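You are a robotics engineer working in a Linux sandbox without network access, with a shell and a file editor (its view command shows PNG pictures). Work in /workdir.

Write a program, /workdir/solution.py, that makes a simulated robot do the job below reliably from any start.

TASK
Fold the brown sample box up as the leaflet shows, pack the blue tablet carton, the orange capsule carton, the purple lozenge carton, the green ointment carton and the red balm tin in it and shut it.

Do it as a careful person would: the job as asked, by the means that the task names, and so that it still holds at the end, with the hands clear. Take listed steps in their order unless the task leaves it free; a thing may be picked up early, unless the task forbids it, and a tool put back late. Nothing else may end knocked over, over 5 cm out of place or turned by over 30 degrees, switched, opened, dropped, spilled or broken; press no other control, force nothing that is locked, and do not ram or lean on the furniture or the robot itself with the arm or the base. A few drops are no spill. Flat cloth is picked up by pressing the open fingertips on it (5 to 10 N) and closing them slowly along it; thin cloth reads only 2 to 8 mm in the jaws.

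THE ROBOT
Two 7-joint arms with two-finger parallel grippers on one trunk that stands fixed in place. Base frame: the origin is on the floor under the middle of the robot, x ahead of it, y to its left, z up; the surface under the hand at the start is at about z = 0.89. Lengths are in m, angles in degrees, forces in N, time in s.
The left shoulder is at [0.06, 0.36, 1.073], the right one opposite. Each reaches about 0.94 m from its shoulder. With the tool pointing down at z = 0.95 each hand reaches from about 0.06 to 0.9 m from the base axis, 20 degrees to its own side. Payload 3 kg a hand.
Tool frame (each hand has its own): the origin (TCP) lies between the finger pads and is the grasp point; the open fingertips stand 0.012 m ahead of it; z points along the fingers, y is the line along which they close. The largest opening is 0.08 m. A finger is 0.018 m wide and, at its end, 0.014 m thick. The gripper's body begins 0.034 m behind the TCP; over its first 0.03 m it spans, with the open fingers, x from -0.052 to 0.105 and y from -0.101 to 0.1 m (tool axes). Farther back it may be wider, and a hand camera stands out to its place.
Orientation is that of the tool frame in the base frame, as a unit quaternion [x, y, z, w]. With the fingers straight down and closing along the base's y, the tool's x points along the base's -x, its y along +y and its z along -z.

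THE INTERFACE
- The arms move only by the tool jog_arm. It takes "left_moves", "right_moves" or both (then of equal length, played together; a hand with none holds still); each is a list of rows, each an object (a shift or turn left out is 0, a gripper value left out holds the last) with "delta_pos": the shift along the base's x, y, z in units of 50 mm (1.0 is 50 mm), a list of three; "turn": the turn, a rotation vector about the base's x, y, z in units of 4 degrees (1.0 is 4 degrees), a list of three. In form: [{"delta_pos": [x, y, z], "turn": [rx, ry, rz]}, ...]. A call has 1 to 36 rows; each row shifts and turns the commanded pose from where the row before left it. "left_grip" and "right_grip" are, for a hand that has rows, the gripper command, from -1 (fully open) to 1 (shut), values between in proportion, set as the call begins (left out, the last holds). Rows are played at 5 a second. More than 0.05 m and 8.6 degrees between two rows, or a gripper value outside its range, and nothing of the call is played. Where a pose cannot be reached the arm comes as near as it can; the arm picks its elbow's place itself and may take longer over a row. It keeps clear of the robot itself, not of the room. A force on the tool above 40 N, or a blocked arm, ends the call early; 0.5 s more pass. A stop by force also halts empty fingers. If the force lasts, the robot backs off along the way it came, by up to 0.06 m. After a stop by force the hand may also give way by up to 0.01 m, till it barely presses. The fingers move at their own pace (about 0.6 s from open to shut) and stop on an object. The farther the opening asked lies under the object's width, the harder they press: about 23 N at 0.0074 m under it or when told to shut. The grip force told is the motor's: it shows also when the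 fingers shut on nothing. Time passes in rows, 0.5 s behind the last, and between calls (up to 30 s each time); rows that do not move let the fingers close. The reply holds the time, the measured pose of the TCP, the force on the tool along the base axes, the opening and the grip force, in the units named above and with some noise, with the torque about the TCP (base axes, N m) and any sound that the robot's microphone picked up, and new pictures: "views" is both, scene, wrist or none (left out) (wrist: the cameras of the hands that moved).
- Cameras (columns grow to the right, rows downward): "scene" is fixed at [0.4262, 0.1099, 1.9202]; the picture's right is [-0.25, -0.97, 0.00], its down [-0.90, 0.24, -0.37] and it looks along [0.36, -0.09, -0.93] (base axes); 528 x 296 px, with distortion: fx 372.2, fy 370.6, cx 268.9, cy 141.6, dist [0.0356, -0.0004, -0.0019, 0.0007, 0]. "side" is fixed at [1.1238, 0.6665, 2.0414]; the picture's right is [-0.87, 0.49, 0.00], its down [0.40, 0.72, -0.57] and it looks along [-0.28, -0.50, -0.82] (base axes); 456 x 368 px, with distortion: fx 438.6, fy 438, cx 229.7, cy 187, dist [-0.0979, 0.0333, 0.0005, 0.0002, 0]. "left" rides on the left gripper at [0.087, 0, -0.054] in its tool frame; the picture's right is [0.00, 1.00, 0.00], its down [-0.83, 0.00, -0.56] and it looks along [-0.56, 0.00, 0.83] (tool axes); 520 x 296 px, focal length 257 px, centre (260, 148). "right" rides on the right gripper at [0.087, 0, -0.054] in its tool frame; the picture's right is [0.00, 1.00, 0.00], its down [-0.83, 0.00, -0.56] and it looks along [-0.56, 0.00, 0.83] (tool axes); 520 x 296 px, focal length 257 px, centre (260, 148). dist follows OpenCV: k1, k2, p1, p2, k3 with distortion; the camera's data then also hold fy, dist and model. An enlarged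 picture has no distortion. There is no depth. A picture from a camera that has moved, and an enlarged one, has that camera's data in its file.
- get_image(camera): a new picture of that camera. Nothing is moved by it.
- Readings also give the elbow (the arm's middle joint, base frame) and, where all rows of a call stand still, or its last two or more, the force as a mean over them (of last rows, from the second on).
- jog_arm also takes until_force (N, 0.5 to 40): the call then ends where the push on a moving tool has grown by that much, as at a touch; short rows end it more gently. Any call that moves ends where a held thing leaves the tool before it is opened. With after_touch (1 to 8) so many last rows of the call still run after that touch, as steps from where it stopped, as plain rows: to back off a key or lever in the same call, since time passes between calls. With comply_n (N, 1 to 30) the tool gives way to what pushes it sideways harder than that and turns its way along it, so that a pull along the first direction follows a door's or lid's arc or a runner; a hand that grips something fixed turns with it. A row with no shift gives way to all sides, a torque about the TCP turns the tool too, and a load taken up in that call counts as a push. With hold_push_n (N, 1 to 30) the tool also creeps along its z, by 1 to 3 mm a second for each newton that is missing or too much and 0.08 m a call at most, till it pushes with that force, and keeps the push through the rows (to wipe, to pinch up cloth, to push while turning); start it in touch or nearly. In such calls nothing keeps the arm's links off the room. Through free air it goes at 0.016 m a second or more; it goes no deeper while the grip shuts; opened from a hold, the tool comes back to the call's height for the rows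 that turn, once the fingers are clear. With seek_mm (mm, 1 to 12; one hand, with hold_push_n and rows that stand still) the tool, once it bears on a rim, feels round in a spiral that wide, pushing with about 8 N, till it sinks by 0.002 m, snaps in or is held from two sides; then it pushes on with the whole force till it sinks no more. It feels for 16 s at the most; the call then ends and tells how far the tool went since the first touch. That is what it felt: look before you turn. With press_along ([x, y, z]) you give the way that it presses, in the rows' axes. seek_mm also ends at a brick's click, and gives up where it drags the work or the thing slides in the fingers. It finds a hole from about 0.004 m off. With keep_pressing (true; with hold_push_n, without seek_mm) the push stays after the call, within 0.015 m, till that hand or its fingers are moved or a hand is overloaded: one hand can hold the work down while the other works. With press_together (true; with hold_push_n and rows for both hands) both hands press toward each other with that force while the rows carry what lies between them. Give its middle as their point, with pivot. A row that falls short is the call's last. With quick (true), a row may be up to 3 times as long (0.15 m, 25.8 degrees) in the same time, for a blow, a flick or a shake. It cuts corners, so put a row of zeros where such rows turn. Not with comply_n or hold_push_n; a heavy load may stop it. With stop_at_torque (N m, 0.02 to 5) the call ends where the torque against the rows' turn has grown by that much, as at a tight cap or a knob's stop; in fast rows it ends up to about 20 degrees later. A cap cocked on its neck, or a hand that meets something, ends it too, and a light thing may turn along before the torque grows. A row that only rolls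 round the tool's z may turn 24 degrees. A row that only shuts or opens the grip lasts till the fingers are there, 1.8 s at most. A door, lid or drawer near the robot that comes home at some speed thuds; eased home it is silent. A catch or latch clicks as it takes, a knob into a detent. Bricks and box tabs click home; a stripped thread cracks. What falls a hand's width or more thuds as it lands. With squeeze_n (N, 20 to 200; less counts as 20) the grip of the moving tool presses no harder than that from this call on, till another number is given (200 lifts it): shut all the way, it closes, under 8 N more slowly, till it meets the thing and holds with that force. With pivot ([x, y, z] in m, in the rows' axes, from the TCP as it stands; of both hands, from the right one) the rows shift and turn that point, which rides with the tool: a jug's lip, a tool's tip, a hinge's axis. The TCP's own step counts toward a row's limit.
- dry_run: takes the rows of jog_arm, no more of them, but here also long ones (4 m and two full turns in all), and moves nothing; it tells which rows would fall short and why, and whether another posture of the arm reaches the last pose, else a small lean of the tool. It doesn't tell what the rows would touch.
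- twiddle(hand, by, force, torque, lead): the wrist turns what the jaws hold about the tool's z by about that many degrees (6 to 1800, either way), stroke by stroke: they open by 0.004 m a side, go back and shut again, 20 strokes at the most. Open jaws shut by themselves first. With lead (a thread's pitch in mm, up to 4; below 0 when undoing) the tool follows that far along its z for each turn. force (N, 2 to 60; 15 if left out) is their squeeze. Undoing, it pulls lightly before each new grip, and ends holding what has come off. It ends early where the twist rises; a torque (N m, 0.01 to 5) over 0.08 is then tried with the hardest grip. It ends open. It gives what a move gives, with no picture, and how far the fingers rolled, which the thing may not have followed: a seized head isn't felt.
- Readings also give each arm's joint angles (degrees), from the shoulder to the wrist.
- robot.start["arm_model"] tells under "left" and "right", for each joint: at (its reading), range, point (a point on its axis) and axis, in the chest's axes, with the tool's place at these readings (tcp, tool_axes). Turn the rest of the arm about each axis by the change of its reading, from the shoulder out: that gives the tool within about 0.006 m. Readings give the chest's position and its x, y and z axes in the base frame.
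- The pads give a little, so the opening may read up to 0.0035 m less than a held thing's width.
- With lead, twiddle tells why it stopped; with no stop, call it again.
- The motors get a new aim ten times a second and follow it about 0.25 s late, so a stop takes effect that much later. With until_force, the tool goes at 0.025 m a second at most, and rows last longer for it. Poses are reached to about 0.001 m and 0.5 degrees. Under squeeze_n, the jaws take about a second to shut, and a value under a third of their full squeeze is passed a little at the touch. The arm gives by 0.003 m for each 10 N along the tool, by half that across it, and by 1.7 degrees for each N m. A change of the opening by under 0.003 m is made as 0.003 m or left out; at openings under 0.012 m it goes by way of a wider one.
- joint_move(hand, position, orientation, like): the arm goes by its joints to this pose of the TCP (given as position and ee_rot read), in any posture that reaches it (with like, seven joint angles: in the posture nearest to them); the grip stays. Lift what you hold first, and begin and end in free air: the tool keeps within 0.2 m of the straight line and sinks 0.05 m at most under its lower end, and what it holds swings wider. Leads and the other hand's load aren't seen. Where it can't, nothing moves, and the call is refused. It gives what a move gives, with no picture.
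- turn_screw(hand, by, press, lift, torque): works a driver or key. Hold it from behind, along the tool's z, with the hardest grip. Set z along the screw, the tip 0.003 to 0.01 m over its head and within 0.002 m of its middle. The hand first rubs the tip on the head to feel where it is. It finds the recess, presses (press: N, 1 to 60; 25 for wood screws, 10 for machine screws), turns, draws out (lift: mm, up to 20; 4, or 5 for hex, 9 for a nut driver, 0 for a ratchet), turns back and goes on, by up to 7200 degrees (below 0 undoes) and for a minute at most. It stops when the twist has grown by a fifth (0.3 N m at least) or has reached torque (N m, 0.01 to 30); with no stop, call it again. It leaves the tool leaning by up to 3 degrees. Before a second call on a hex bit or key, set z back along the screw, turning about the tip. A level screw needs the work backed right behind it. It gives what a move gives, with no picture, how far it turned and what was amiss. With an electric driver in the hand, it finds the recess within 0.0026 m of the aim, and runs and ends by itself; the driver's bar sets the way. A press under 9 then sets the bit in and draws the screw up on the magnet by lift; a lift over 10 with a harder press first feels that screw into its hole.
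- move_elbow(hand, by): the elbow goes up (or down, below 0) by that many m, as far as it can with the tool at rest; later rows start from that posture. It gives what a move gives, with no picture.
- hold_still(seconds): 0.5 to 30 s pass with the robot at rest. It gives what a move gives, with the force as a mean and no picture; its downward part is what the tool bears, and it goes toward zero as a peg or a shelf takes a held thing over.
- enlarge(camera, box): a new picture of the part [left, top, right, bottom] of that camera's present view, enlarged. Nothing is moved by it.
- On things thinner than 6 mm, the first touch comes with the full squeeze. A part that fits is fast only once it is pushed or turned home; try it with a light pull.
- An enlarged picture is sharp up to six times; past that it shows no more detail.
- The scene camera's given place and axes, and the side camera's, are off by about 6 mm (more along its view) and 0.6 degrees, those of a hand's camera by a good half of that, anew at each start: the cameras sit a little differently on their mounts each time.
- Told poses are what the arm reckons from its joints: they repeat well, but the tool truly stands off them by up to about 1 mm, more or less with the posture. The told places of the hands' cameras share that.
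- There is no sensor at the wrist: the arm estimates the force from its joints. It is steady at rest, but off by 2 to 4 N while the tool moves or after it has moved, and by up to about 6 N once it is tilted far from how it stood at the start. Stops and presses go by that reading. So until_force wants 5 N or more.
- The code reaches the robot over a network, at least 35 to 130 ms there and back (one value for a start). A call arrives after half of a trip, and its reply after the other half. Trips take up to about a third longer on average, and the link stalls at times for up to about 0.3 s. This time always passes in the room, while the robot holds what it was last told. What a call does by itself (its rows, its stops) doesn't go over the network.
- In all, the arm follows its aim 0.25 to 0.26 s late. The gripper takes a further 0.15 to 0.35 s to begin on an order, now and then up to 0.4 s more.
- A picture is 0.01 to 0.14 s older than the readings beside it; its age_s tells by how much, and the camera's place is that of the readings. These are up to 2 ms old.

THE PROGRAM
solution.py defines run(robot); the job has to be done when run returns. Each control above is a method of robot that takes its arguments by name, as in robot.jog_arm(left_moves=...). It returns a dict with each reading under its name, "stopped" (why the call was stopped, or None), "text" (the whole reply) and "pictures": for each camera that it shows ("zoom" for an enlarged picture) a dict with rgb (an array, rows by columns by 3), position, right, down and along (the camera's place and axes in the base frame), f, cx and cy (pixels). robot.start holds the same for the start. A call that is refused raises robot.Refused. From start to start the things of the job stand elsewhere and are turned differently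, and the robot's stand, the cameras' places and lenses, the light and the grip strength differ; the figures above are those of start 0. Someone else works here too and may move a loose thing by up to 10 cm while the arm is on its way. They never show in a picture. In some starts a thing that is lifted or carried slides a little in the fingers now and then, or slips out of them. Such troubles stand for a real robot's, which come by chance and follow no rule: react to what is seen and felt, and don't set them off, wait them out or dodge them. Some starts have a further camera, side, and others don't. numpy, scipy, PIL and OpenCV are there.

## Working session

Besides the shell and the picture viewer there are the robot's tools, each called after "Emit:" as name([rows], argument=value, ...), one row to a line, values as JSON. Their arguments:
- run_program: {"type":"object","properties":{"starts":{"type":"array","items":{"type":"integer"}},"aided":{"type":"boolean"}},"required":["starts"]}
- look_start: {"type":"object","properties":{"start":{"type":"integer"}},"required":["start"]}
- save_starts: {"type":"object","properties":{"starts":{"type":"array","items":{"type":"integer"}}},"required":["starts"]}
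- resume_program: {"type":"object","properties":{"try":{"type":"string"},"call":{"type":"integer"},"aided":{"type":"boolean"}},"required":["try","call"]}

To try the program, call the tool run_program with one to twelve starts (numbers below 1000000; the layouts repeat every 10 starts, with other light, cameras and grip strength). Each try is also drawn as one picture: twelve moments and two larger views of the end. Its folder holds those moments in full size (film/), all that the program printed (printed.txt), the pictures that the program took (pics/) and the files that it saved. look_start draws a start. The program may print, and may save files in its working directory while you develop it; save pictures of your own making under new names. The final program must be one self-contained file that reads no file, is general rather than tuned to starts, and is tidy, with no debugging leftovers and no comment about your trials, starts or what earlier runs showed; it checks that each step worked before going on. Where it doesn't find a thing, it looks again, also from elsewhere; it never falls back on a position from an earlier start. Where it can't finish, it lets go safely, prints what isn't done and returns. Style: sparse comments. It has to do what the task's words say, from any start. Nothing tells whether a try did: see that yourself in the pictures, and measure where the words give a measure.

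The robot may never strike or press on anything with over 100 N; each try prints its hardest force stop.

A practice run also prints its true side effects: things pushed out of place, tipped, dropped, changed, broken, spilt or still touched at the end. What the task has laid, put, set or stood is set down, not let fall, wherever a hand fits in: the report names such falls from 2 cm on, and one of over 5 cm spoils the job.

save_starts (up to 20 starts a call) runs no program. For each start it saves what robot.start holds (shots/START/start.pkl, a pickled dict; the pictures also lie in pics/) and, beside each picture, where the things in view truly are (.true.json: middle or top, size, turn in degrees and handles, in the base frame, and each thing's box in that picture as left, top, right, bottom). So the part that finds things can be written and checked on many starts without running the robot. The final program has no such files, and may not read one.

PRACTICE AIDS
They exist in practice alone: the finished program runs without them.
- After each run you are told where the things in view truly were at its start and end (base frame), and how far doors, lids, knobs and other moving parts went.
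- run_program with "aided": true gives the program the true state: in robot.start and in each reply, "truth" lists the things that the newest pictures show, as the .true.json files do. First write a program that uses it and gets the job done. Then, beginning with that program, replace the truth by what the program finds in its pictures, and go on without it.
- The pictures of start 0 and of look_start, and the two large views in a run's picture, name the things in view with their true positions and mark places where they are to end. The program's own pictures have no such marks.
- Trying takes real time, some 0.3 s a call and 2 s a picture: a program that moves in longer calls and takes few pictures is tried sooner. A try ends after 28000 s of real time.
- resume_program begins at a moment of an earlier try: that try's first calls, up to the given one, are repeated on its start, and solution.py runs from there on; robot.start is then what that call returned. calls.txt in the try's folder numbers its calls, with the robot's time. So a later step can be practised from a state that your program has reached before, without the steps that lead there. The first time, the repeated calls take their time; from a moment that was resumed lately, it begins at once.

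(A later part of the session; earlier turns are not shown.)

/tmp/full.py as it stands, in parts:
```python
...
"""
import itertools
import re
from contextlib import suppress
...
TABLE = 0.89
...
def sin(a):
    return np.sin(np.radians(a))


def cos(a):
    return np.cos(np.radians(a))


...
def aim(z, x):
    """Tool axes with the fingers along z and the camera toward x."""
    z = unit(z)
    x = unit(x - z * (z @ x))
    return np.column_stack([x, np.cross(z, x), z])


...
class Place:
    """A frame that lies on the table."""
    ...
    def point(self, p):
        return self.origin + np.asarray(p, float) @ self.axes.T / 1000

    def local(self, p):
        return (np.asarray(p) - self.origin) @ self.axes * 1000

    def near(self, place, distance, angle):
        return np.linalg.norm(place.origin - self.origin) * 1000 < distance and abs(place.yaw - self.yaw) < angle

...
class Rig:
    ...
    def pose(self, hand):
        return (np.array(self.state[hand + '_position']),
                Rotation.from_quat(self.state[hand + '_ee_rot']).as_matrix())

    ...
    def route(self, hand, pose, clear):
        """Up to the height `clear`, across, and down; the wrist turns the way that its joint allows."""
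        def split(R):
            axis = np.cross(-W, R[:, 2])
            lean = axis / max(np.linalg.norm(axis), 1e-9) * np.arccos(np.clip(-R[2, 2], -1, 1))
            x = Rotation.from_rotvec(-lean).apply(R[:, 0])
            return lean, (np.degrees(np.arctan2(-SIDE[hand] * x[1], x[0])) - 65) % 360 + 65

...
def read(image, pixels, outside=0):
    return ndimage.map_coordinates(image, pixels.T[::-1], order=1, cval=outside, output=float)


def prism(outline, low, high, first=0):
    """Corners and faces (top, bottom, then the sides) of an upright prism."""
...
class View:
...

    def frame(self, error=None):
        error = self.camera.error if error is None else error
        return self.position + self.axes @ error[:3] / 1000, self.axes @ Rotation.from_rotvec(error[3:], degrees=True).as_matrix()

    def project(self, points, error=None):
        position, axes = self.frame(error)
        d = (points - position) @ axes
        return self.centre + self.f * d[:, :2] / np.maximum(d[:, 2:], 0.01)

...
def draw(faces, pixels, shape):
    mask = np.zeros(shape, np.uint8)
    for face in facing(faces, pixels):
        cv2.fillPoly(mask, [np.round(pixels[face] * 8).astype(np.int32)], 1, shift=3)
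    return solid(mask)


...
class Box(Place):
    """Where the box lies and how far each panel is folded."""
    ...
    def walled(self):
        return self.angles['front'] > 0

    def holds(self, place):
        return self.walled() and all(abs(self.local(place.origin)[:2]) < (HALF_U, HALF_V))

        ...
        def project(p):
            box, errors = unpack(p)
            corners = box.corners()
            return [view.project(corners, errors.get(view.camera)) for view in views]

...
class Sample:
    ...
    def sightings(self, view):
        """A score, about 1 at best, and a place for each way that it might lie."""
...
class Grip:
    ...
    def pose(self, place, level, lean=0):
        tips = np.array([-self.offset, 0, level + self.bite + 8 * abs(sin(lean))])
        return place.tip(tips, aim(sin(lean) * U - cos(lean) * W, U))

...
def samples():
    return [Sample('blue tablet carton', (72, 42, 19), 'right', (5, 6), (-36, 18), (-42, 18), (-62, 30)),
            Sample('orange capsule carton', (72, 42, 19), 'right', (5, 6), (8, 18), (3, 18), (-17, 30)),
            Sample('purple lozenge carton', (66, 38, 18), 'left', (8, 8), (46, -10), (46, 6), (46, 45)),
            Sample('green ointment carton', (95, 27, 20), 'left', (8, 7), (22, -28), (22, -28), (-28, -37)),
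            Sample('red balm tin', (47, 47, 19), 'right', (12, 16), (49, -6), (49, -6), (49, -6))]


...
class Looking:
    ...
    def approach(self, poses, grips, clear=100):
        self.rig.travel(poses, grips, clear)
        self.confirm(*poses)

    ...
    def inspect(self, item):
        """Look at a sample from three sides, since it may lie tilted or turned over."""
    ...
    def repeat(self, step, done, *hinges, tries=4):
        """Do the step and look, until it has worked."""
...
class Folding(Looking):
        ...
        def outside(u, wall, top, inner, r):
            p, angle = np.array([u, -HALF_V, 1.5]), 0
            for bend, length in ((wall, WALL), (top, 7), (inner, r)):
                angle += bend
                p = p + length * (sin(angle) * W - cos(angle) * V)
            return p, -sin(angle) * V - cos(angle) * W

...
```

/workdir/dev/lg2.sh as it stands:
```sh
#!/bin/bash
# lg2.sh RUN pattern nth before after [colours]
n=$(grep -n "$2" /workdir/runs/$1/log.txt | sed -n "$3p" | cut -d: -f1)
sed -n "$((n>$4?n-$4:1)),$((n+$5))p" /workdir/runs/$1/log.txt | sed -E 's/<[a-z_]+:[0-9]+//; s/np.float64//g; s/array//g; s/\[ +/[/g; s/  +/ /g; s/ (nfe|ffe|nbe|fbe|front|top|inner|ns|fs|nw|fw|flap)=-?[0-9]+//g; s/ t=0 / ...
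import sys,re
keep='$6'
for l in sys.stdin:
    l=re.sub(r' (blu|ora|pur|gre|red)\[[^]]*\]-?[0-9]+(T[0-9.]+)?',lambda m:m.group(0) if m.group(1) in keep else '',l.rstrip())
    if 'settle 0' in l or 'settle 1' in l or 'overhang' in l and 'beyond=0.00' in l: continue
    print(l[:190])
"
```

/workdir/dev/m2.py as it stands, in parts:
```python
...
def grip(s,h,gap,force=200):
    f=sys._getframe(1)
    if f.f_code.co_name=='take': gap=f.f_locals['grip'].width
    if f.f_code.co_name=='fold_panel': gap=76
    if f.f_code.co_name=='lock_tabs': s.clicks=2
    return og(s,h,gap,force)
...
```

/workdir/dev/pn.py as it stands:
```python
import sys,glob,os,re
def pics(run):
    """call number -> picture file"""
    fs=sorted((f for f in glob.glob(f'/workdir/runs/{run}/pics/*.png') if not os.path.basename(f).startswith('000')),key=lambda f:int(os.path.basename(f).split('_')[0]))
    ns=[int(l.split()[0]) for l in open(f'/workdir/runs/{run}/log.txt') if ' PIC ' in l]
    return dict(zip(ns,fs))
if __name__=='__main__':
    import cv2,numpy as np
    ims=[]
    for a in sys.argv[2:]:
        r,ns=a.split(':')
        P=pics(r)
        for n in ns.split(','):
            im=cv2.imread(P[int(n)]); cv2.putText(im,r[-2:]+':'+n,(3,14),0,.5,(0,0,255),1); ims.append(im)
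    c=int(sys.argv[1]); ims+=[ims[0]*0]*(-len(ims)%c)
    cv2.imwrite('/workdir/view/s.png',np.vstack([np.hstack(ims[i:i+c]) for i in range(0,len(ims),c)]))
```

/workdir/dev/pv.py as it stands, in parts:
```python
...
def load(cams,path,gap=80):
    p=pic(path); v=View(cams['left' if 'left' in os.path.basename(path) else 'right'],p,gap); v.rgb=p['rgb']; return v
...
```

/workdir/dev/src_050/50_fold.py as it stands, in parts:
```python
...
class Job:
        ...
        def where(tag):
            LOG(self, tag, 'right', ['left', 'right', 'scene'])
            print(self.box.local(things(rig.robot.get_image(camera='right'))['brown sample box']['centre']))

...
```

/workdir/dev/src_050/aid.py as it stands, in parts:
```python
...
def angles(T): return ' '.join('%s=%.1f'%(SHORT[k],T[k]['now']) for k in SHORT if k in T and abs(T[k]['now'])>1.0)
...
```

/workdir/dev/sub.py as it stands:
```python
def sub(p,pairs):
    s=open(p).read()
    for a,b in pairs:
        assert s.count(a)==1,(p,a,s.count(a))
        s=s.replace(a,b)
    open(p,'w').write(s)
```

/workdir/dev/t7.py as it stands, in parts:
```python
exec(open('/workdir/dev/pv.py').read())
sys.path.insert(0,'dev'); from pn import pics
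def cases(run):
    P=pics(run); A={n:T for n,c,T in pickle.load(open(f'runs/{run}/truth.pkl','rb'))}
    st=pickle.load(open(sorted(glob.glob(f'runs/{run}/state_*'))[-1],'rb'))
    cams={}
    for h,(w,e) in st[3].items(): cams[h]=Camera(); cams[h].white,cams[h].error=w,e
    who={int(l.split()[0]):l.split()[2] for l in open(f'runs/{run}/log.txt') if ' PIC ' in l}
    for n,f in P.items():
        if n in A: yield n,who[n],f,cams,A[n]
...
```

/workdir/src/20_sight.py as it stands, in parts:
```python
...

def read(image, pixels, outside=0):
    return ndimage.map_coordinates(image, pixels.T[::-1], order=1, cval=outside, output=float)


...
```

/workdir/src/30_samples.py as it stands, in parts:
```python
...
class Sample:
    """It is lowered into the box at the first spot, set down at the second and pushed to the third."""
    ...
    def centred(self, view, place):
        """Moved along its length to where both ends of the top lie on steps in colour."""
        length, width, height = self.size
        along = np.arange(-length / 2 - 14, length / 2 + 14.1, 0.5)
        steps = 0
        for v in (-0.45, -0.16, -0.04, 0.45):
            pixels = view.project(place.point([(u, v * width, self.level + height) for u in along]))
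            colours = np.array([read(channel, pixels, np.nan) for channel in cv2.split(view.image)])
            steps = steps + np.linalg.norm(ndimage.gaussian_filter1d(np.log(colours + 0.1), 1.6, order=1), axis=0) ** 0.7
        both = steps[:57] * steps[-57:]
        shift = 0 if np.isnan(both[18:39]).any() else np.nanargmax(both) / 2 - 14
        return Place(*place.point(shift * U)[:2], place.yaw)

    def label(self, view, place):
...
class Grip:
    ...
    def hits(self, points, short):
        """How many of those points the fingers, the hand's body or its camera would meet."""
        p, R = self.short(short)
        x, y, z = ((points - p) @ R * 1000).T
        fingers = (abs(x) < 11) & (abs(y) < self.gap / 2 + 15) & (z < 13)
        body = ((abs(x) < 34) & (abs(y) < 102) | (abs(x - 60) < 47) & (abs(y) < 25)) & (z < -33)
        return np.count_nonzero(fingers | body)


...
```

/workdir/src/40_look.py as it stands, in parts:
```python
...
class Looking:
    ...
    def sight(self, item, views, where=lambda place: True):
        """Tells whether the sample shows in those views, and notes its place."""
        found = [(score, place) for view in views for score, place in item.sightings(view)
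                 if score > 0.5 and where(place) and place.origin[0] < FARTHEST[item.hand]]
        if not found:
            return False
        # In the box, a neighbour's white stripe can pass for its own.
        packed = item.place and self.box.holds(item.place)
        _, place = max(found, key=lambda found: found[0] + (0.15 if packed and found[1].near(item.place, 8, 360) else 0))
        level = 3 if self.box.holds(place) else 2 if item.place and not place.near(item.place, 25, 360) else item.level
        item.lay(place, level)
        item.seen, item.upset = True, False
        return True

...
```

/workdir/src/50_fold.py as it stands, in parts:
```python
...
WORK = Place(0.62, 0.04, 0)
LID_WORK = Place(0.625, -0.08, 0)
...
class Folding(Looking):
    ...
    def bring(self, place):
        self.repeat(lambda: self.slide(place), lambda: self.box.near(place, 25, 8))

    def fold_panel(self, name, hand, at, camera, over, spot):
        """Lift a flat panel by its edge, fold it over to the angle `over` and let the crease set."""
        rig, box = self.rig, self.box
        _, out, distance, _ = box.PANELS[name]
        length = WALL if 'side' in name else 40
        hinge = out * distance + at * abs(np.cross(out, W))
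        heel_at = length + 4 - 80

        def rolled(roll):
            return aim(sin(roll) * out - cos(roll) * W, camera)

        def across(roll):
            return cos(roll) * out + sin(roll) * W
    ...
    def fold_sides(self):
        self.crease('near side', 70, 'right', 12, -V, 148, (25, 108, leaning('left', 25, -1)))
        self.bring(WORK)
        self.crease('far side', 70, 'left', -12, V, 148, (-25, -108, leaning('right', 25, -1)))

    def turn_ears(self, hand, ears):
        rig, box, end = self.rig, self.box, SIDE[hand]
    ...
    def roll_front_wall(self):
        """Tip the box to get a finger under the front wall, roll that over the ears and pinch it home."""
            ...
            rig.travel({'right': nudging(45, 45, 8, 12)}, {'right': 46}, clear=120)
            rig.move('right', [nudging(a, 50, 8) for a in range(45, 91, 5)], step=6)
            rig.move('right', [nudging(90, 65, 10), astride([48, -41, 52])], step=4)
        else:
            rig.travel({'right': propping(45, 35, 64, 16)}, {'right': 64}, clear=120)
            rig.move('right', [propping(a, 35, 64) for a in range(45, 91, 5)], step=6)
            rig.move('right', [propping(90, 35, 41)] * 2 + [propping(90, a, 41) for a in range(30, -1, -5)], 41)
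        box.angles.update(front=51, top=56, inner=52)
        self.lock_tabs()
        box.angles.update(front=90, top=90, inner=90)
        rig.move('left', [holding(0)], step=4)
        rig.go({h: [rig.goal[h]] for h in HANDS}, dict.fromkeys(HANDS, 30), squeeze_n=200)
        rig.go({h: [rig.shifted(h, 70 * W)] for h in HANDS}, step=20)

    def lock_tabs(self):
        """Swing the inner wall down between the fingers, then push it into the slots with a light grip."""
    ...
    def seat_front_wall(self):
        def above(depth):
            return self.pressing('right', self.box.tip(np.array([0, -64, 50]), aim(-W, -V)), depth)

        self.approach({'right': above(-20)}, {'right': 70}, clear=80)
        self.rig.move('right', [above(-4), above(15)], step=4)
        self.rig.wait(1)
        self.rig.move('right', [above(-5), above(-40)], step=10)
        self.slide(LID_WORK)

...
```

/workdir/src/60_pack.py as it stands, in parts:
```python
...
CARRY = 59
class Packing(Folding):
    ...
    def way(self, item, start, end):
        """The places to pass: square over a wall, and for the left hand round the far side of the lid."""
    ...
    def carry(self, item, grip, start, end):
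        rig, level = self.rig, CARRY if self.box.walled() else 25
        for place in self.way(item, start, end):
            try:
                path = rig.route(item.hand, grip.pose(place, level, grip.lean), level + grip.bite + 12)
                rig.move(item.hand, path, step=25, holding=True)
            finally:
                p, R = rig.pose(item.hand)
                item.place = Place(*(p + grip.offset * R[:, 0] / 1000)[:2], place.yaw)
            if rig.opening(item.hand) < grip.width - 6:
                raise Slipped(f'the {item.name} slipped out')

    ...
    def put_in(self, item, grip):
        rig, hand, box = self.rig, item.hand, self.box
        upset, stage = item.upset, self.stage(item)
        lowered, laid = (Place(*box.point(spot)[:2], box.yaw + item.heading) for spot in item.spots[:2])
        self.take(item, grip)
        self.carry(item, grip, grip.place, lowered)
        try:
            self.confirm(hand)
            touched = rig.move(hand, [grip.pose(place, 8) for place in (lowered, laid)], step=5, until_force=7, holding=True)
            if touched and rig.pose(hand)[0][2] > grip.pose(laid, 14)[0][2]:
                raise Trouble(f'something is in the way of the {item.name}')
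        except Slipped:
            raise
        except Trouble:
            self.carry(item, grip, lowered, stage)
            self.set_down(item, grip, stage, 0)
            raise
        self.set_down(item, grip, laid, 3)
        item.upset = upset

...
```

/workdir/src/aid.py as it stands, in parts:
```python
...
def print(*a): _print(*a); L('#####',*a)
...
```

```bash
cd /workdir; dev/lg2.sh 054_start70 "not between the fingers" 5 6 60 gre | cut -c1-150 | grep -v "inspect\|park\|back_off"; echo; n=$(grep -n "SIGHT green" runs/054_start75/log.txt | sed -n 4p | cut -d: -f1); dev/lg2.sh 054_start75 "SIGHT green" 4 0 32 gre | cut -c1-150
```

```text
611 t=1409 hover:1314 | L [41.4 -28.3 84.1] F[-1 1 0] o43.0 g0
612 hover:1315 PIC left back=34 BOX [0.8 -0.3] 0 gre[40 -26 13]174
 SIGHT green True (([0.663, -0.002]), -6, 3) ('true at', ([-1.8, 0.3]), 0) [0.84, 0.58, 1.04, 0.74, 0.83, 0.54, 1.0, 0.7]
613 t=1410 step_over:1334 | L [41.9 -26.8 81.1] F[0 1 0] o43.0 g0
614 t=1412 take:1340 | L [41.4 -27. 38.6] F[-1 0 -1] o43.0 g0
615 t=1414 take:1341 | L [42. -26.7 22.9] F[0 1 0] o43.0 g0
##### Trying again: the green ointment carton is not between the fingers
621 look:764 PIC left lid=6 BOX [2.1 -4.2] -2 gre[40 -30 13]173
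622 look:764 PIC right lid=6 BOX [2.1 -4.2] -2 gre[40 -30 13]173
LOOK [0.6248 0.0235] -6.0 true at (([0.3, -0.4]), (-0.0)) back=35 lid=5
 POSED green 0.39 [41.5 -26.8 10.8] x [-1. 0.03 0.01] z [0.01 0.06 1. ] TRUE (([39.1, -25.6, 13. ]), 179, 0)
 LAID green [0.663 -0.007] -8 level 3.0 pitch -0 [95. 27. 20.] upset False
630 t=1461 hover:1314 | L [41.9 -24.9 120.9] F[-2 1 0] o43.0 g0
631 t=1462 hover:1314 | L [41.9 -25.4 82.5] F[0 0 -1] o43.0 g0
632 hover:1315 PIC left back=33 BOX [0.3 -0.4] -0 gre[39 -26 13]173
 SIGHT green True (([0.663, -0.007]), -7, 3) ('true at', ([-1.9, 0.6]), 0) [0.86, 0.58, 1.04, 0.76, 0.84, 0.58, 1.04, 0.74]
633 t=1464 step_over:1334 | L [40.8 -26.2 83.8] F[0 0 -1] o43.0 g0
634 t=1465 take:1340 | L [40.9 -26. 37.2] F[0 1 0] o43.0 g0
635 t=1467 take:1341 | L [41.4 -26.2 11.6] F[-1 1 0] o42.7 g0
636 t=1469 take:1342 | L [41.3 -26.5 12.4] F[0 1 1] o25.9 g21
637 t=1470 take:1346 | L [41.1 -26.2 37.3] F[0 1 -1] o25.9 g21
638 t=1471 carry:1365 | L [22.5 -27.9 68.6] F[0 2 -2] o25.9 g21
639 <genexpr>:790 PIC left back=33 BOX [1.8 -5.3] -2 gre[22 -27 69]173
640 t=1474 put_in:1423 | L [22.7 -28. 17.5] F[-1 0 0] o25.9 g20
641 t=1475 set_down:1374 | L [22.6 -28. 24.5] F[0 1 -1] o25.9 g21
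642 t=1478 set_down:1375 | L [22.4 -28. 12.5] F[1 1 0] o25.9 g21
643 t=1479 set_down:1377 | L [22.3 -28. 12.5] F[1 1 0] o31.9 g0
644 t=1480 set_down:1379 | L [21.7 -27.7 57.9] F[0 0 0] o31.9 g0
645 t=1482 hover:1314 | L [22.3 -28.2 83.1] F[0 1 -1] o43.0 g0
646 hover:1315 PIC left back=33 BOX [1.8 -5.3] -2 gre[21 -27 13]174
 SIGHT green True (([0.643, -0.007]), -6, 3) ('true at', ([-0.5, 1.2]), 0) [0.84, 0.58, 1.04, 0.8, 0.85, 0.58, 1.1, 0.8]
647 t=1485 step_over:1334 | L [21.2 3.9 53.3] F[1 1 -1] o0.0 g28
648 t=1486 push:1442 | L [21.6 2.5 25.2] F[0 1 0] o0.0 g28
649 t=1489 push:1443 | L [21.4 -7.6 8.5] F[1 0 0] o0.0 g28
650 t=1490 push:1445 | L [21.8 -7.9 54.2] F[1 0 -1] o0.0 g29
651 t=1492 step_over:1334 | L [84.2 -37.4 52.2] F[0 1 0] o0.0 g28
652 t=1493 push:1442 | L [84. -36.6 25. ] F[0 0 -1] o0.0 g28
653 t=1498 push:1443 | L [32.7 -37.9 9.3] F[1 0 -1] o0.0 g28
654 t=1499 push:1445 | L [32.8 -38. 54.1] F[0 1 0] o0.0 g28
655 t=1500 stow:1478 | L [32.7 -37.3 104.3] F[0 1 -1] o0.0 g28
658 look:764 PIC left lid=6 BOX [1.8 -5.3] -2 gre[-28 -41 13]175
659 look:764 PIC right lid=6 BOX [1.8 -5.3] -2 gre[-28 -41 13]175
LOOK [0.6258 0.019 ] -7.8 true at (([0.3, -1. ]), (-0.2)) back=35 lid=5
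 SIGHT green True (([0.593, -0.014]), -6, 3) ('true at', ([0. , 0.3]), 1) [0.83, 0.8, 1.01, 0.8, 0.33, 0.48, 0.66, 0.48]
 SIGHT red False False False []
660 t=1519 hover:1314 | R [221.4 -333.5 83.5] F[0 3 1] o62.6 g0
661 hover:1315 PIC right back=33 lid=6 BOX [0.3 -1. ] -0 gre[-28 -37 13]175
 SIGHT red True (([0.804, -0.342]), -90, 4) ('true at', ([0.3, -1. ]), -1) [1.18, 1.19, 1.06, 1.06]
662 t=1521 step_over:1334 | R [225.4 -332.2 83.6] F[-2 1 1] o62.6 g0
663 t=1522 take:1340 | R [225.6 -333.4 38.5] F[-1 2 2] o62.6 g0

 SIGHT green False False False []
488 t=1097 hover:1314 | L [57.7 383. 214. ] F[1 -1 0] o42.9 g0
489 t=1100 hover:1314 | L [71. 400.1 78.5] F[1 1 1] o42.9 g0
490 hover:1315 PIC left lid=6 BOX [0.5 0.3] 0 gre[72 398 10]180
 SIGHT green True (([0.69 , 0.439]), 0, 0) ('true at', ([0. , -0.5]), 0) [0.65, 0.92, 0.7, 0.97, 0.63, 0.9, 0.76, 1.01]
491 t=1102 step_over:1334 | L [73.1 398.7 78.8] F[1 1 0] o42.9 g0
492 t=1103 take:1340 | L [71.1 398.7 32.6] F[1 -1 0] o42.9 g0
493 t=1105 take:1341 | L [72. 399. 7.7] F[1 -1 1] o42.9 g0
494 t=1106 take:1342 | L [72.1 399.1 7.7] F[1 0 1] o26.0 g22
495 t=1108 take:1346 | L [71.8 399. 33. ] F[0 0 0] o26.0 g22
496 t=1110 carry:1365 | L [173.8 299.4 67.3] F[1 0 1] o26.0 g22
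497 t=1114 carry:1365 | L [174.7 69.5 67.2] F[2 0 0] o26.0 g23
498 t=1116 carry:1365 | L [121.5 -27.8 67. ] F[1 0 1] o26.0 g23
##### FORCED drop green ointment carton [122. -28. 0.]
499 t=1118 _c:1608 | L [121.5 -27.7 67. ] F[1 0 1] o43.1 g0
##### Trying again: forced
500 t=1119 back_off:849 | L [121.3 -27.5 68.9] F[2 1 1] o53.0 g0
501 t=1121 back_off:851 | L [121.1 -27.6 153.9] F[1 -1 -1] o53.0 g0
502 t=1123 back_off:849 | R [-0. -188.3 225.5] F[-2 0 -2] o80.0 g0
503 t=1131 park:212 | L [22.2 245.6 219.9] F[1 -1 1] o80.0 g0 | R [0.2 -188.2 223.6] F[0 -1 0] o80.0 g0 J [4 7 -12 108 49 79 16] [12 4 -7 116 64 71 65
504 t=1133 park:212 | L [-0.6 310.5 222.5] F[-1 -2 2] o80.0 g0 | R [0.1 -188. 223.7] F[-1 -1 0] o80.0 g0 J [-1 9 -17 109 56 91 57] [12 4 -7 116 64 71 
505 look:764 PIC left lid=6 BOX [0.5 0.3] 0 gre[129 -25 38]-176T38
506 look:764 PIC right lid=6 BOX [0.5 0.3] 0 gre[129 -25 38]-176T38
LOOK [0.6176 0.0405] 0.1 true at (([0.4, 0.5]), (-0.1)) back=41 lid=6
507 t=1141 inspect:827 | L [104.5 21.2 213.4] F[2 0 1] o80.0 g0
508 t=1144 inspect:827 | L [127. -44.5 149.2] F[2 0 1] o80.0 g0
509 inspect:827 PIC left back=41 BOX [0.4 0.5] -0 gre[128 -25 38]-176T38
510 t=1148 inspect:827 | L [126.1 -45. 151.2] F[1 -1 0] o80.0 g0
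511 inspect:827 PIC left back=41 BOX [0.4 0.5] -0 gre[128 -25 38]-176T38
512 t=1153 inspect:827 | L [126.4 -47.1 149.1] F[1 -1 1] o80.0 g0
513 inspect:827 PIC left back=41 BOX [0.4 0.5] -0 gre[128 -25 38]-176T38
 POSED green 0.34 [129. -24.9 37.6] x [-0.78 -0.05 0.63] z [0.63 -0.03 0.78] TRUE (([128.3, -24.6, 38. ]), -176, 38)
```

```bash
cd /workdir; cat dev/pv.py | cut -c1-200; cat > dev/t9.py <<'E'
exec(open('/workdir/dev/t7.py').read().split("if __name__")[0])
import os
def boxat(run,n):
    f=[f for f in sorted(glob.glob(f'runs/{run}/state_*')) if int(f[-8:-4])<=n][-1]
    st=pickle.load(open(f,'rb')); a=dict(st[2])
    if a['front']>70: a.update(front=90,top=90,inner=90)
    return Box(*st[1],a)
def inbox_cases(run):
    for n,who,f,cams,T in cases(run):
        if not who.startswith('hover') or 'brown sample box' not in T: continue
        box=boxat(run,n)
        if not box.walled(): continue
        v=None
        for it in samples():
            t=T.get(it.name)
            if not t or t['tilt'] or it.round or it.hand not in f: continue
            c=np.array(t['centre'])
            if not box.holds(Place(c[0],c[1],0)) or c[2]>0.906: continue
            v=v or load(cams,f,it.size[1]+16); px=v.project(c[None])[0]
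            if abs(px[0]-520)>50 or not 120<px[1]<400: continue
            it.level=3
            yield n,f,v,box,it,c
if __name__=='__main__':
  for run in sys.argv[1:]:
    for n,f,v,box,it,c in inbox_cases(run):
        o=[]
        for vv in (v,v.past(box)) if hasattr(v,'past') else (v,):
            R=sorted(it.sightings(vv),key=lambda r:-r[0])
            o.append('%.2f %5.1f %5.1f'%(R[0][0],*R[0][1].local(c)[:2]) if R else 'none')
        print(run[-2:],n,it.colour[:3],box.local(c)[:2].round(),' | '.join(o),flush=True)
E
python3 - <<'E'
import sys; sys.path.insert(0,'/workdir/dev')
from sub import sub
sub('/workdir/src/20_sight.py',[("""    def frame(self, error=None):""","""    def past(self, box):
        \"\"\"The same view, without the part that shows the box's walls from outside.\"\"\"
        view = copy.copy(self)
        if box.walled():
            corners, faces = prism([(-98, -75.5), (98, -75.5), (98, 75.5), (-98, 75.5)], 0, 50)
            walls = draw(faces[2:-2] + faces[-1:], self.project(box.point(corners)), self.valid.shape)
            view.valid = self.valid & ~cv2.dilate(walls, np.ones((31, 31), np.uint8))
        return view

    def frame(self, error=None):""")])
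sub('/workdir/src/10_rig.py',[("import itertools\n","import copy\nimport itertools\n")])
E
python3 -c "
exec(open('/tmp/full.py').read())
c,f=prism([(-98, -75.5), (98, -75.5), (98, 75.5), (-98, 75.5)], 0, 50)
for x in f: print(x,c[x].mean(0))"
```

```text
import sys,glob,json,pickle,time,os
os.chdir('/workdir')
exec(''.join(open(f).read() for f in sorted(glob.glob('src/[1-4]*.py'))))
np.set_printoptions(suppress=True,precision=2,linewidth=200)
def pic(path):
    c=json.load(open(path[:-4]+'.json')); c['rgb']=cv2.imread(path)[:,:,::-1].copy(); return c
def load(cams,path,gap=80):
    p=pic(path); v=View(cams['left' if 'left' in os.path.basename(path) else 'right'],p,gap); v.rgb=p['rgb']; return v
def overlay(view,corners,faces,colour='brown'):
    im=cv2.resize(view.rgb,None,fx=2,fy=2)[:,:,::-1].copy()
    for m,c in((view.mask(colour),(255,255,0)),(draw(faces,view.project(corners),view.valid.shape),(0,0,255))):
        cv2.drawContours(im,cv2.findContours(m,cv2.RETR_LIST,cv2.CHAIN_APPROX_NONE)[0],-1,c,1)
    return im
def sheet(ims,cols,scale=1,out='view/s.png'):
    ims=list(ims)+[ims[0]*0]*(-len(ims)%cols)
    cv2.imwrite(out,cv2.resize(np.vstack([np.hstack(ims[i:i+cols]) for i in range(0,len(ims),cols)]),None,fx=scale,fy=scale,interpolation=cv2.INTER_AREA))
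TRUE=dict(zip(range(10),[(0.694,-0.0354,11.8),(0.668,0.0109,13.3),(0.689,-0.0203,11.5),(0.645,-0.0076,-18.6),(0.7141,-0.0261,10.5),(0.671,-0.0216,11.5),(0.6781,0.0043,17.8),(0.67,-0.0394,-13.3),(0.654
def err(b,t): return np.array([(b.origin[0]-t[0])*1000,(b.origin[1]-t[1])*1000,b.yaw-t[2]])
[0 1 2 3] [ 0.  0. 50.]
[7 6 5 4] [0. 0. 0.]
[0 4 5 1] [  0.  -75.5  25. ]
[1 5 6 2] [98.  0. 25.]
[2 6 7 3] [ 0.  75.5 25. ]
[3 7 4 0] [-98.   0.  25.]
```

```bash
cd /workdir; python3 - <<'E'
import sys; sys.path.insert(0,'/workdir/dev')
from sub import sub
sub('/workdir/src/20_sight.py',[("""        \"\"\"The same view, without the part that shows the box's walls from outside.\"\"\"
""","""        \"\"\"The same view, less the part where the three standing walls hide the inside of the box.\"\"\"
"""),("""            corners, faces = prism([(-98, -75.5), (98, -75.5), (98, 75.5), (-98, 75.5)], 0, 50)
            walls = draw(faces[2:-2] + faces[-1:], self.project(box.point(corners)), self.valid.shape)
            view.valid = self.valid & ~cv2.dilate(walls, np.ones((31, 31), np.uint8))
""","""            corners, faces = prism([(-92, 74), (-92, -63), (92, -63), (92, 74)], 20, 49)
            view.valid = self.valid & ~draw(faces[2:5], self.project(box.point(corners)), self.valid.shape)
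""")])
sub('/workdir/src/30_samples.py',[("""            colours = np.array([read(channel, pixels, np.nan) for channel in cv2.split(view.image)])
            steps = steps + np.linalg.norm(ndimage.gaussian_filter1d(np.log(colours + 0.1), 1.6, order=1), axis=0) ** 0.7
        both = steps[:57] * steps[-57:]
        shift = 0 if np.isnan(both[18:39]).any() else np.nanargmax(both) / 2 - 14
        return Place(*place.point(shift * U)[:2], place.yaw)
""","""            colours = np.array([ndimage.map_coordinates(channel, pixels.T[::-1], order=1, mode='nearest') for channel in cv2.split(view.image)])
            step = np.linalg.norm(ndimage.gaussian_filter1d(np.log(colours + 0.1), 1.6, order=1), axis=0) ** 0.7
            steps = steps + np.where(read(view.valid, pixels) > 0.99, step, 0.4 * step.max())
        shifts = np.linspace(-14, 14, 57)
        shift = shifts[np.argmax(steps[:57] * steps[-57:] * (200 - abs(shifts)))]
        return Place(*place.point(shift * U)[:2], place.yaw)
""")])
E
cp -r src /tmp/src_new; python3 dev/t9.py 054_start70 054_start73 054_start77 054_start79 > /tmp/a.txt & python3 dev/t9.py 054_start71 054_start72 054_start74 054_start75 > /tmp/b.txt; wait; cat /tmp/a.txt /tmp/b.txt | sort -k3,3 -s | awk '{print}' | cut -c1-80 | pr -2 -t -w 150
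```

```text
70 406 blu [-42.  21.] 1.10  -0.4  -0.7 | 1.10	-0.4  -0.7		   74 601 gre [ 22. -30.] 1.03	 0.3  -2.8 | 1.03   0.3	 -2.8
73 392 blu [-42.  18.] 1.09   0.3   1.2 | 1.09	 0.3   1.2		   75 551 gre [ 19. -29.] 1.10	 2.3  -0.8 | 1.10   2.3	 -0.8
77 411 blu [-41.  23.] 1.04  -1.0   1.6 | 1.04	-1.0   1.6		   70 435 ora [ 2. 19.] 1.01   0.0  -1.1 | 1.01	  0.0  -1.1
79 379 blu [-41.  19.] 1.10   0.6   1.3 | 1.10	 0.6   1.3		   73 439 ora [ 3. 17.] 0.95  -0.2   0.6 | 0.95	 -0.2	0.6
71 419 blu [-43.  19.] 1.10   0.2  -1.0 | 1.10	 0.2  -1.0		   79 412 ora [ 2. 16.] 0.91   0.6   1.0 | 0.91	  0.6	1.0
72 433 blu [-41.  20.] 1.09   1.9   0.9 | 1.09	 1.9   0.9		   71 468 ora [ 3. 19.] 1.02   0.3  -1.4 | 1.02	  0.3  -1.4
74 416 blu [-42.  20.] 1.10  -0.7   2.2 | 1.10	-0.7   2.2		   72 462 ora [ 4. 18.] 0.90   1.6   0.7 | 0.90	  1.6	0.7
75 395 blu [-43.  20.] 1.10  -1.7   0.6 | 1.10	-1.7   0.6		   74 445 ora [ 4. 20.] 0.94  -0.2   2.3 | 0.94	 -0.2	2.3
70 552 gre [ 40. -28.] 1.06  -1.5   0.1 | 1.10	-1.6   0.1		   75 446 ora [ 2. 21.] 0.92  -2.4   0.5 | 0.92	 -2.4	0.5
70 572 gre [ 40. -28.] 1.10  -1.8   0.1 | 1.10	-1.0   0.1		   70 512 pur [43.  7.] 1.10  -0.3   1.0 | 1.10	 -0.3	1.0
70 592 gre [ 40. -27.] 1.08  -1.5   0.4 | 1.10	-1.3   0.4		   73 481 pur [ 61. -10.] 0.80	11.5  -1.2 | 0.85   0.6	 -1.2
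70 612 gre [ 40. -26.] 1.04  -1.8   0.3 | 1.10	-1.7   0.3		   73 495 pur [58.  6.] 0.94   0.5  -0.3 | 1.10	 -0.6  -0.5
70 632 gre [ 39. -26.] 1.04  -1.9   0.6 | 1.10	-1.3   0.6		   73 503 pur [57.  6.] 0.91   3.7  -0.6 | 1.10	 -0.7  -0.6
70 646 gre [ 21. -27.] 1.10  -0.5   1.2 | 1.10	-0.5   1.2		   73 515 pur [58. 46.] 0.89   4.1  -0.4 | 1.10	 -1.0  -0.4
77 599 gre [ 45. -27.] 1.01   1.2  -1.2 | 1.10	 0.3  -1.2		   73 522 pur [58. 46.] 0.91   3.6  -0.6 | 0.96	 -0.8  -0.5
77 619 gre [ 45. -26.] 1.01   0.4  -1.3 | 1.10	 0.6  -1.2		   73 602 pur [44.  6.] 1.08  -0.6  -0.7 | 1.08	 -0.6  -0.7
77 639 gre [ 45. -27.] 1.01   1.3  -1.3 | 1.08	 0.7  -1.3		   77 560 pur [46.  6.] 1.10   1.0  -1.5 | 1.10	  1.0  -1.5
77 659 gre [ 45. -26.] 1.01   1.0  -1.3 | 1.05	 0.8  -1.5		   79 444 pur [45.  7.] 1.10  -0.7  -2.1 | 1.10	 -0.7  -2.1
77 679 gre [ 45. -25.] 1.01   1.2  -1.1 | 1.08	 0.9  -1.1		   72 504 pur [55. -8.] 0.93  -1.0  -0.1 | 1.10	 -1.3  -0.2
77 693 gre [ 25. -28.] 1.10   1.0  -0.9 | 1.10	 1.0  -0.9		   72 523 pur [54. -8.] 0.94  -1.7  -0.7 | 1.10	 -2.3  -0.7
79 483 gre [ 43. -28.] 1.01  -2.0  -1.9 | 1.03	-1.2  -1.9		   72 542 pur [54. -8.] 0.94  -1.2  -0.1 | 1.10	 -1.1  -0.1
79 503 gre [ 43. -27.] 1.01  -1.6  -2.4 | 1.04	-2.3  -2.4		   72 561 pur [53. -9.] 0.94  -1.4  -0.5 | 1.10	 -1.5  -0.7
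79 523 gre [ 44. -27.] 1.01  -0.6  -2.0 | 1.05	-0.8  -2.0		   72 580 pur [55. -8.] 0.95  -0.7   0.0 | 1.10	 -0.5  -0.0
79 537 gre [ 22. -28.] 1.10  -1.2  -2.3 | 1.10	-1.2  -2.3		   72 598 pur [54. -8.] 0.94  -1.5   0.5 | 1.10	 -1.4	0.3
71 611 gre [ 21. -29.] 1.10  -1.3  -0.4 | 1.10	-1.3  -0.4		   75 478 pur [48.  5.] 1.10   2.0  -1.0 | 1.10	  2.0  -1.0
71 628 gre [ 23. -35.] 1.10  -0.6   0.1 | 1.10	-0.6   0.1
```

```bash
cd /workdir; python3 - <<'E'
import sys; sys.path.insert(0,'/workdir/dev')
from sub import sub
sub('/workdir/src/30_samples.py',[("""            colours = np.array([ndimage.map_coordinates(channel, pixels.T[::-1], order=1, mode='nearest') for channel in cv2.split(view.image)])
""","""            colours = np.array([read(channel, pixels) for channel in cv2.split(view.image)])
"""),("""            steps = steps + np.where(read(view.valid, pixels) > 0.99, step, 0.4 * step.max())
""","""            visible = read(view.valid, pixels) > 0.99
            steps = steps + np.where(visible, step, 0.4 * max(step * visible))
"""),
("""        fingers = (abs(x) < 11) & (abs(y) < self.gap / 2 + 15) & (z < 13)
""","""        fingers = (abs(x) < 11) & (abs(y) < self.gap / 2 + np.where(z < -10, 23, 15)) & (z < 13)
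""")])
sub('/workdir/src/40_look.py',[("item.sightings(view)\n","item.sightings(view.past(self.box))\n")])
sub('/workdir/src/20_sight.py',[("def read(image, pixels, outside=0):","def read(image, pixels, outside=0):")])
E
cat > dev/t10.py <<'E'
exec(open('/workdir/dev/t9.py').read().split("if __name__")[0])
new=Sample.centred
def old(self, view, place):
        length, width, height = self.size
        along = np.arange(-length / 2 - 14, length / 2 + 14.1, 0.5)
        steps = 0
        for v in (-0.45, -0.16, -0.04, 0.45):
            pixels = view.project(place.point([(u, v * width, self.level + height) for u in along]))
            colours = np.array([read(channel, pixels, np.nan) for channel in cv2.split(view.image)])
            steps = steps + np.linalg.norm(ndimage.gaussian_filter1d(np.log(colours + 0.1), 1.6, order=1), axis=0) ** 0.7
        both = steps[:57] * steps[-57:]
        shift = 0 if np.isnan(both[18:39]).any() else np.nanargmax(both) / 2 - 14
        return Place(*place.point(shift * U)[:2], place.yaw)
for run in sys.argv[1:]:
    for n,who,f,cams,T in cases(run):
        if not who.startswith(('hover','find','look')): continue
        v=None; box=boxat(run,n) if n>6 else None
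        if not box: continue
        for it in samples():
            t=T.get(it.name)
            if not t or t['tilt'] or it.round: continue
            c=np.array(t['centre']); inb=box.holds(Place(c[0],c[1],0))
            if who.startswith('look') and not (inb and 'right' in f and n%5==0): continue
            if not who.startswith('look') and it.hand not in f: continue
            v=v or load(cams,f,it.size[1]+16 if who.startswith('hover') else 80); px=v.project(c[None])[0]
            if not(60<px[0]<980 and 40<px[1]<440) or (who.startswith('hover') and (abs(px[0]-520)>50 or inb)): continue
            it.level=round((c[2]-TABLE)*1000-it.size[2]/2); o=[]
            for fn,vv in ((old,v),(new,v.past(box))):
                Sample.centred=fn
                R=sorted([r for r in it.sightings(vv) if not inb or box.holds(r[1])],key=lambda r:-r[0]-0.15*(np.linalg.norm(r[1].local(c)[:2])<8)*inb)
                o.append((R[0][0],*R[0][1].local(c)[:2]) if R else (0,0,0))
            print(run[-2:],n,who[:4],it.colour[:3],' | '.join('%.2f %5.1f %5.1f'%x for x in o),'DIFF' if abs(np.subtract(*o))[1:].max()>1 or abs(o[0][0]-o[1][0])>0.1 else '',flush=True)
E
python3 dev/t10.py 054_start70 054_start73 054_start77  > /tmp/a.txt & python3 dev/t10.py 054_start71 054_start74 054_start75 > /tmp/b.txt; wait; cat /tmp/a.txt /tmp/b.txt | wc -l;  cat /tmp/a.txt /tmp/b.txt | grep DIFF
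```

```text
0Traceback (most recent call last):
Traceback (most recent call last):
  File "/workdir/dev/t10.py", line 1, in <module>
    exec(open('/workdir/dev/t9.py').read().split("if __name__")[0])
    ~~~~^^^^^^^^^^^^^^^^^^^^^^^^^^^^^^^^^^^^^^^^^^^^^^^^^^^^^^^^^^^
  File "<string>", line 1
    exec(open('/workdir/dev/t7.py').read().split("
                                                 ^
SyntaxError: unterminated string literal (detected at line 1)
  File "/workdir/dev/t10.py", line 1, in <module>
    exec(open('/workdir/dev/t9.py').read().split("if __name__")[0])
    ~~~~^^^^^^^^^^^^^^^^^^^^^^^^^^^^^^^^^^^^^^^^^^^^^^^^^^^^^^^^^^^
  File "<string>", line 1
    exec(open('/workdir/dev/t7.py').read().split("
                                                 ^
SyntaxError: unterminated string literal (detected at line 1)
```

```bash
cd /workdir; sed -i '1s/.*/exec(open("\/workdir\/dev\/t9.py").read().rsplit("if __name__",1)[0])/' dev/t10.py; python3 dev/t10.py 054_start70 054_start73 054_start77  > /tmp/a.txt & python3 dev/t10.py 054_start71 054_start74 054_start75 > /tmp/b.txt; wait; cat /tmp/a.txt /tmp/b.txt | wc -l;  cat /tmp/a.txt /tmp/b.txt | grep DIFF
```

```text
130
74 31 hove gre 1.06   1.2  -3.5 | 1.06  -0.3  -3.5 DIFF
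75 32 hove gre 0.98   1.3  -0.6 | 0.94  11.8  -0.6 DIFF
```

```bash
cd /workdir; python3 dev/pn.py 2 054_start75:32 054_start74:31; python3 -c "
import cv2; a=cv2.imread('view/s.png'); cv2.imwrite('view/s.png',cv2.resize(a,None,fx=1.6,fy=1.6))"
```

```text
(no output)
```

View /workdir/view/s.png

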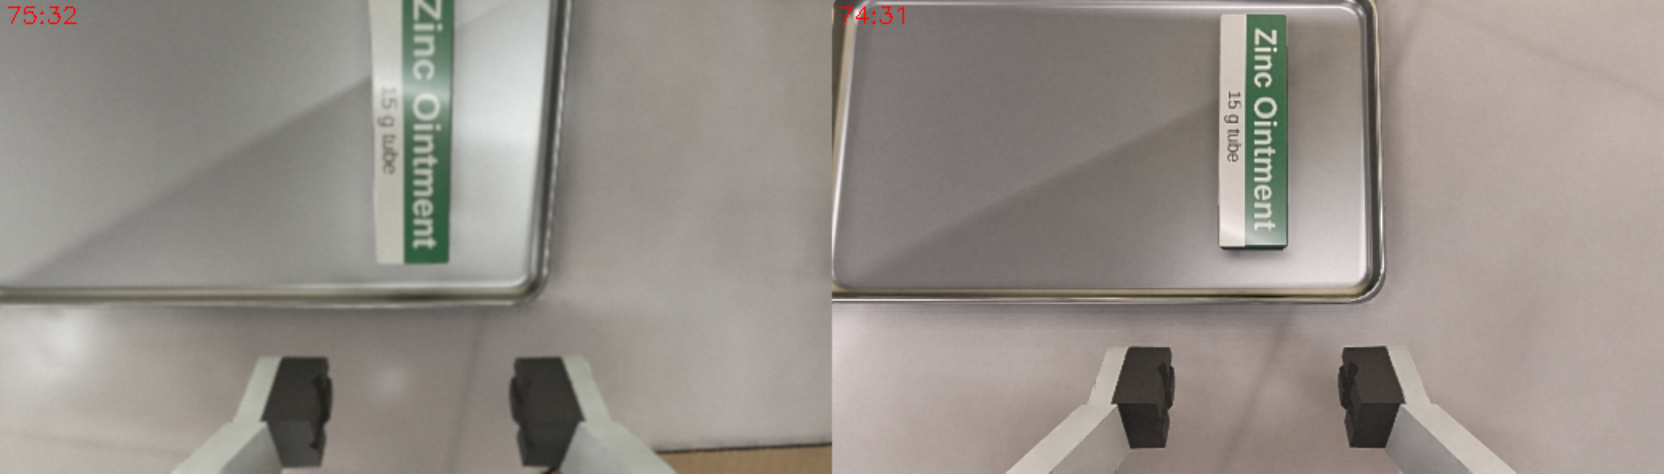

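```bash
cd /workdir; python3 - <<'E'
import sys; sys.path.insert(0,'/workdir/dev')
from sub import sub
sub('/workdir/src/30_samples.py',[("""            step = np.linalg.norm(ndimage.gaussian_filter1d(np.log(colours + 0.1), 1.6, order=1), axis=0) ** 0.7
            visible = read(view.valid, pixels) > 0.99
            steps = steps + np.where(visible, step, 0.4 * max(step * visible))
        shifts = np.linspace(-14, 14, 57)
        shift = shifts[np.argmax(steps[:57] * steps[-57:] * (200 - abs(shifts)))]
""","""            step = np.linalg.norm(ndimage.gaussian_filter1d(np.log(colours + 0.1), 1.6, order=1), axis=0) ** 0.7
            steps = steps + np.where(read(view.valid, pixels) > 0.99, step, np.nan)
        both = steps[:57] * steps[-57:]
        shift = 0 if np.isnan(both[18:39]).any() else np.nanargmax(both) / 2 - 14
""")])
E
python3 dev/t9.py 054_start70 054_start73 054_start77 054_start79 > /tmp/a.txt & python3 dev/t9.py 054_start71 054_start72 054_start74 054_start75 > /tmp/b.txt; wait; cat /tmp/a.txt /tmp/b.txt | sort -k3,3 -s | grep -v "blu\|ora" | sed 's/\] .*|/]/' | pr -3 -t -w 150; python3 dev/t10.py 054_start70 054_start73 054_start77  > /tmp/a.txt & python3 dev/t10.py 054_start71 054_start74 054_start75 > /tmp/b.txt; wait;  cat /tmp/a.txt /tmp/b.txt | grep DIFF
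```

```text
70 552 gre [ 40. -28.] 1.10  -2.6   0.1		  79 483 gre [ 43. -28.] 1.03  -2.7  -1.9	    73 515 pur [58. 46.] 1.10  -1.0  -0.4
70 572 gre [ 40. -28.] 1.10  -2.0   0.1		  79 503 gre [ 43. -27.] 1.04  -2.8  -2.4	    73 522 pur [58. 46.] 0.96  -1.3  -0.5
70 592 gre [ 40. -27.] 1.10  -2.3   0.4		  79 523 gre [ 44. -27.] 1.05  -2.3  -2.0	    73 602 pur [44.  6.] 1.08  -0.6  -0.7
70 612 gre [ 40. -26.] 1.10  -2.7   0.3		  79 537 gre [ 22. -28.] 1.10  -1.2  -2.3	    77 560 pur [46.  6.] 1.10	0.5  -1.5
70 632 gre [ 39. -26.] 1.10  -2.3   0.6		  71 611 gre [ 21. -29.] 1.10  -1.3  -0.4	    79 444 pur [45.  7.] 1.10  -1.2  -2.1
70 646 gre [ 21. -27.] 1.10  -0.5   1.2		  71 628 gre [ 23. -35.] 1.10  -0.6   0.1	    72 504 pur [55. -8.] 1.10  -1.8  -0.2
77 599 gre [ 45. -27.] 1.10  -0.7  -1.2		  74 601 gre [ 22. -30.] 1.03	0.3  -2.8	    72 523 pur [54. -8.] 1.10  -2.8  -0.7
77 619 gre [ 45. -26.] 1.10  -0.9  -1.2		  75 551 gre [ 19. -29.] 1.10	2.3  -0.8	    72 542 pur [54. -8.] 1.10  -1.6  -0.1
77 639 gre [ 45. -27.] 1.08  -0.8  -1.3		  70 512 pur [43.  7.] 1.10  -0.3   1.0		    72 561 pur [53. -9.] 1.10  -2.0  -0.7
77 659 gre [ 45. -26.] 1.05  -0.7  -1.5		  73 481 pur [ 61. -10.] 0.85  -0.9  -1.2	    72 580 pur [55. -8.] 1.10  -1.0  -0.0
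77 679 gre [ 45. -25.] 1.08  -0.6  -1.1		  73 495 pur [58.  6.] 1.10  -1.1  -0.5		    72 598 pur [54. -8.] 1.10  -2.4   0.3
77 693 gre [ 25. -28.] 1.10   1.0  -0.9		  73 503 pur [57.  6.] 1.10  -1.2  -0.6		    75 478 pur [48.  5.] 1.10	1.5  -1.0
```

```bash
cd /workdir; python3 - <<'E'
import sys; sys.path.insert(0,'/workdir/dev')
from sub import sub
sub('/workdir/src/60_pack.py',[("""        rig, level = self.rig, CARRY if self.box.walled() else 25
        for place in self.way(item, start, end):
            try:
                path = rig.route(item.hand, grip.pose(place, level, grip.lean), level + grip.bite + 12)
""","""        \"\"\"The hand passes the box upright, which tilts a sample that it took at a lean.\"\"\"
        rig, level = self.rig, CARRY + 70 * abs(sin(grip.lean)) if self.box.walled() else 25
        for place in self.way(item, start, end):
            try:
                path = rig.route(item.hand, grip.pose(place, level, grip.lean * (place is end)), level + grip.bite + 12)
"""),
("""            except Trouble:
                if not (item.seen and self.box.holds(item.place)):
""","""            except Trouble:
                self.inspect(item)
                if not self.box.holds(item.place):
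""")])
sub('/workdir/src/50_fold.py',[("""        self.approach({'right': above(-20)}, {'right': 70}, clear=80)
""","""        self.box.angles.update(front=90, top=90, inner=90)
        self.approach({'right': above(-20)}, {'right': 70}, clear=80)
"""),
("""        self.bring(WORK)
        self.repeat(self.roll_front_wall, lambda: self.box.angles['front'] > 70, 'front')
        self.repeat(self.seat_front_wall, lambda: self.box.near(LID_WORK, 25, 8))
""","""        def stands():
            return self.box.angles['front'] > 70

        self.repeat(lambda: self.seat_front_wall() if stands() else self.roll_front_wall(),
                    lambda: stands() and self.box.near(LID_WORK, 25, 8), 'front', tries=7)
"""),
("""        rig, box = self.rig, self.box
        held = aim(-sin(20) * V - cos(20) * W, V)
""","""        self.bring(WORK)
        rig, box = self.rig, self.box
        held = aim(-sin(20) * V - cos(20) * W, V)
"""),
("""        self.lock_tabs()
        box.angles.update(front=90, top=90, inner=90)
""","""        self.lock_tabs()
        box.angles.update(front=90, top=90, inner=90)
""")])
E
sed -n '/def seat_front_wall/,/def wall_grip/p' src/50_fold.py; cat dev/r5.py; cat dev/m2.py | head -40
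```

```text
    def seat_front_wall(self):
        def above(depth):
            return self.pressing('right', self.box.tip(np.array([0, -64, 50]), aim(-W, -V)), depth)

        self.box.angles.update(front=90, top=90, inner=90)
        self.approach({'right': above(-20)}, {'right': 70}, clear=80)
        self.rig.move('right', [above(-4), above(15)], step=4)
        self.rig.wait(1)
        self.rig.move('right', [above(-5), above(-40)], step=10)
        self.slide(LID_WORK)

    def fold_front_wall(self):
        def stands():
            return self.box.angles['front'] > 70

        self.repeat(lambda: self.seat_front_wall() if stands() else self.roll_front_wall(),
                    lambda: stands() and self.box.near(LID_WORK, 25, 8), 'front', tries=7)

    def wall_grip(self, pitch=0, depth=0):
TRIES=3; PROBE=True
_lock=Folding.lock_tabs
def _l(s):
    if s.rig.robot.start['left_position'][0]*1e4%10<2.5 and not hasattr(s,'_ab'):
        s._ab=1; rig=s.rig
        def astride(gap, w): return s.box.tip(np.array([48, gap / 2 - 77, w]), aim(-W, -U))
        rig.move('right', [astride(41, 32)], 41, step=4, squeeze_n=200)
        for gap, w in ((40, 24), (36, 16), (33, 10.5), (29, 7), (23, 7), (16,7)): rig.move('right', [astride(gap, w)] * 2, gap)
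        rig.wait(3)
        raise Trouble('FORCED abort of the lock')
    _lock(s)
Folding.lock_tabs=_l
import sys,os; os.chdir('/tmp'); sys.path.insert(0,'/workdir/dev')
from mock import Mock
import numpy as np
src=''.join(open('/workdir/src/'+f).read() for f in sorted(os.listdir('/workdir/src')) if f[0].isdigit())
G={}; exec(compile(src,'sol','exec'),G); globals().update({k:v for k,v in G.items() if not k.startswith('__')})
class M(Mock):
    def get_image(s,camera): return {'pictures':s.start['pictures']}
    def joint_move(s,**k): return dict(s.st)
r=M()
L=G['Looking']
def look(s,*h):
    s.survey(0*U)
    print('look',r.st['clock'].__round__(),{k:round(v) for k,v in s.box.angles.items() if v})
L.look=look;  L.calibrate=lambda s:look(s); L.confirm=lambda s,*h:None
P={'blue':(0.7,-.3,-90),'orange':(.75,-.3,-80),'red':(.87,-.32,-180),'purple':(.95,.2,10),'green':(.95,.3,0)}
def sight(s,it,views,where=None):
    it.place=it.place or Place(*P[it.colour]); it.seen=True; it.upset=False; return True
L.sight=sight
F=G['Folding']; F.pinch=lambda s,h,t:s.rig.grip(h,t)
og=G['Rig'].grip
def grip(s,h,gap,force=200):
    f=sys._getframe(1)
    if f.f_code.co_name=='take': gap=f.f_locals['grip'].width
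    if f.f_code.co_name=='fold_panel': gap=76
    if f.f_code.co_name=='lock_tabs': s.clicks=2
    return og(s,h,gap,force)
G['Rig'].grip=grip
G['run'](r); print(r.st['clock'])
```

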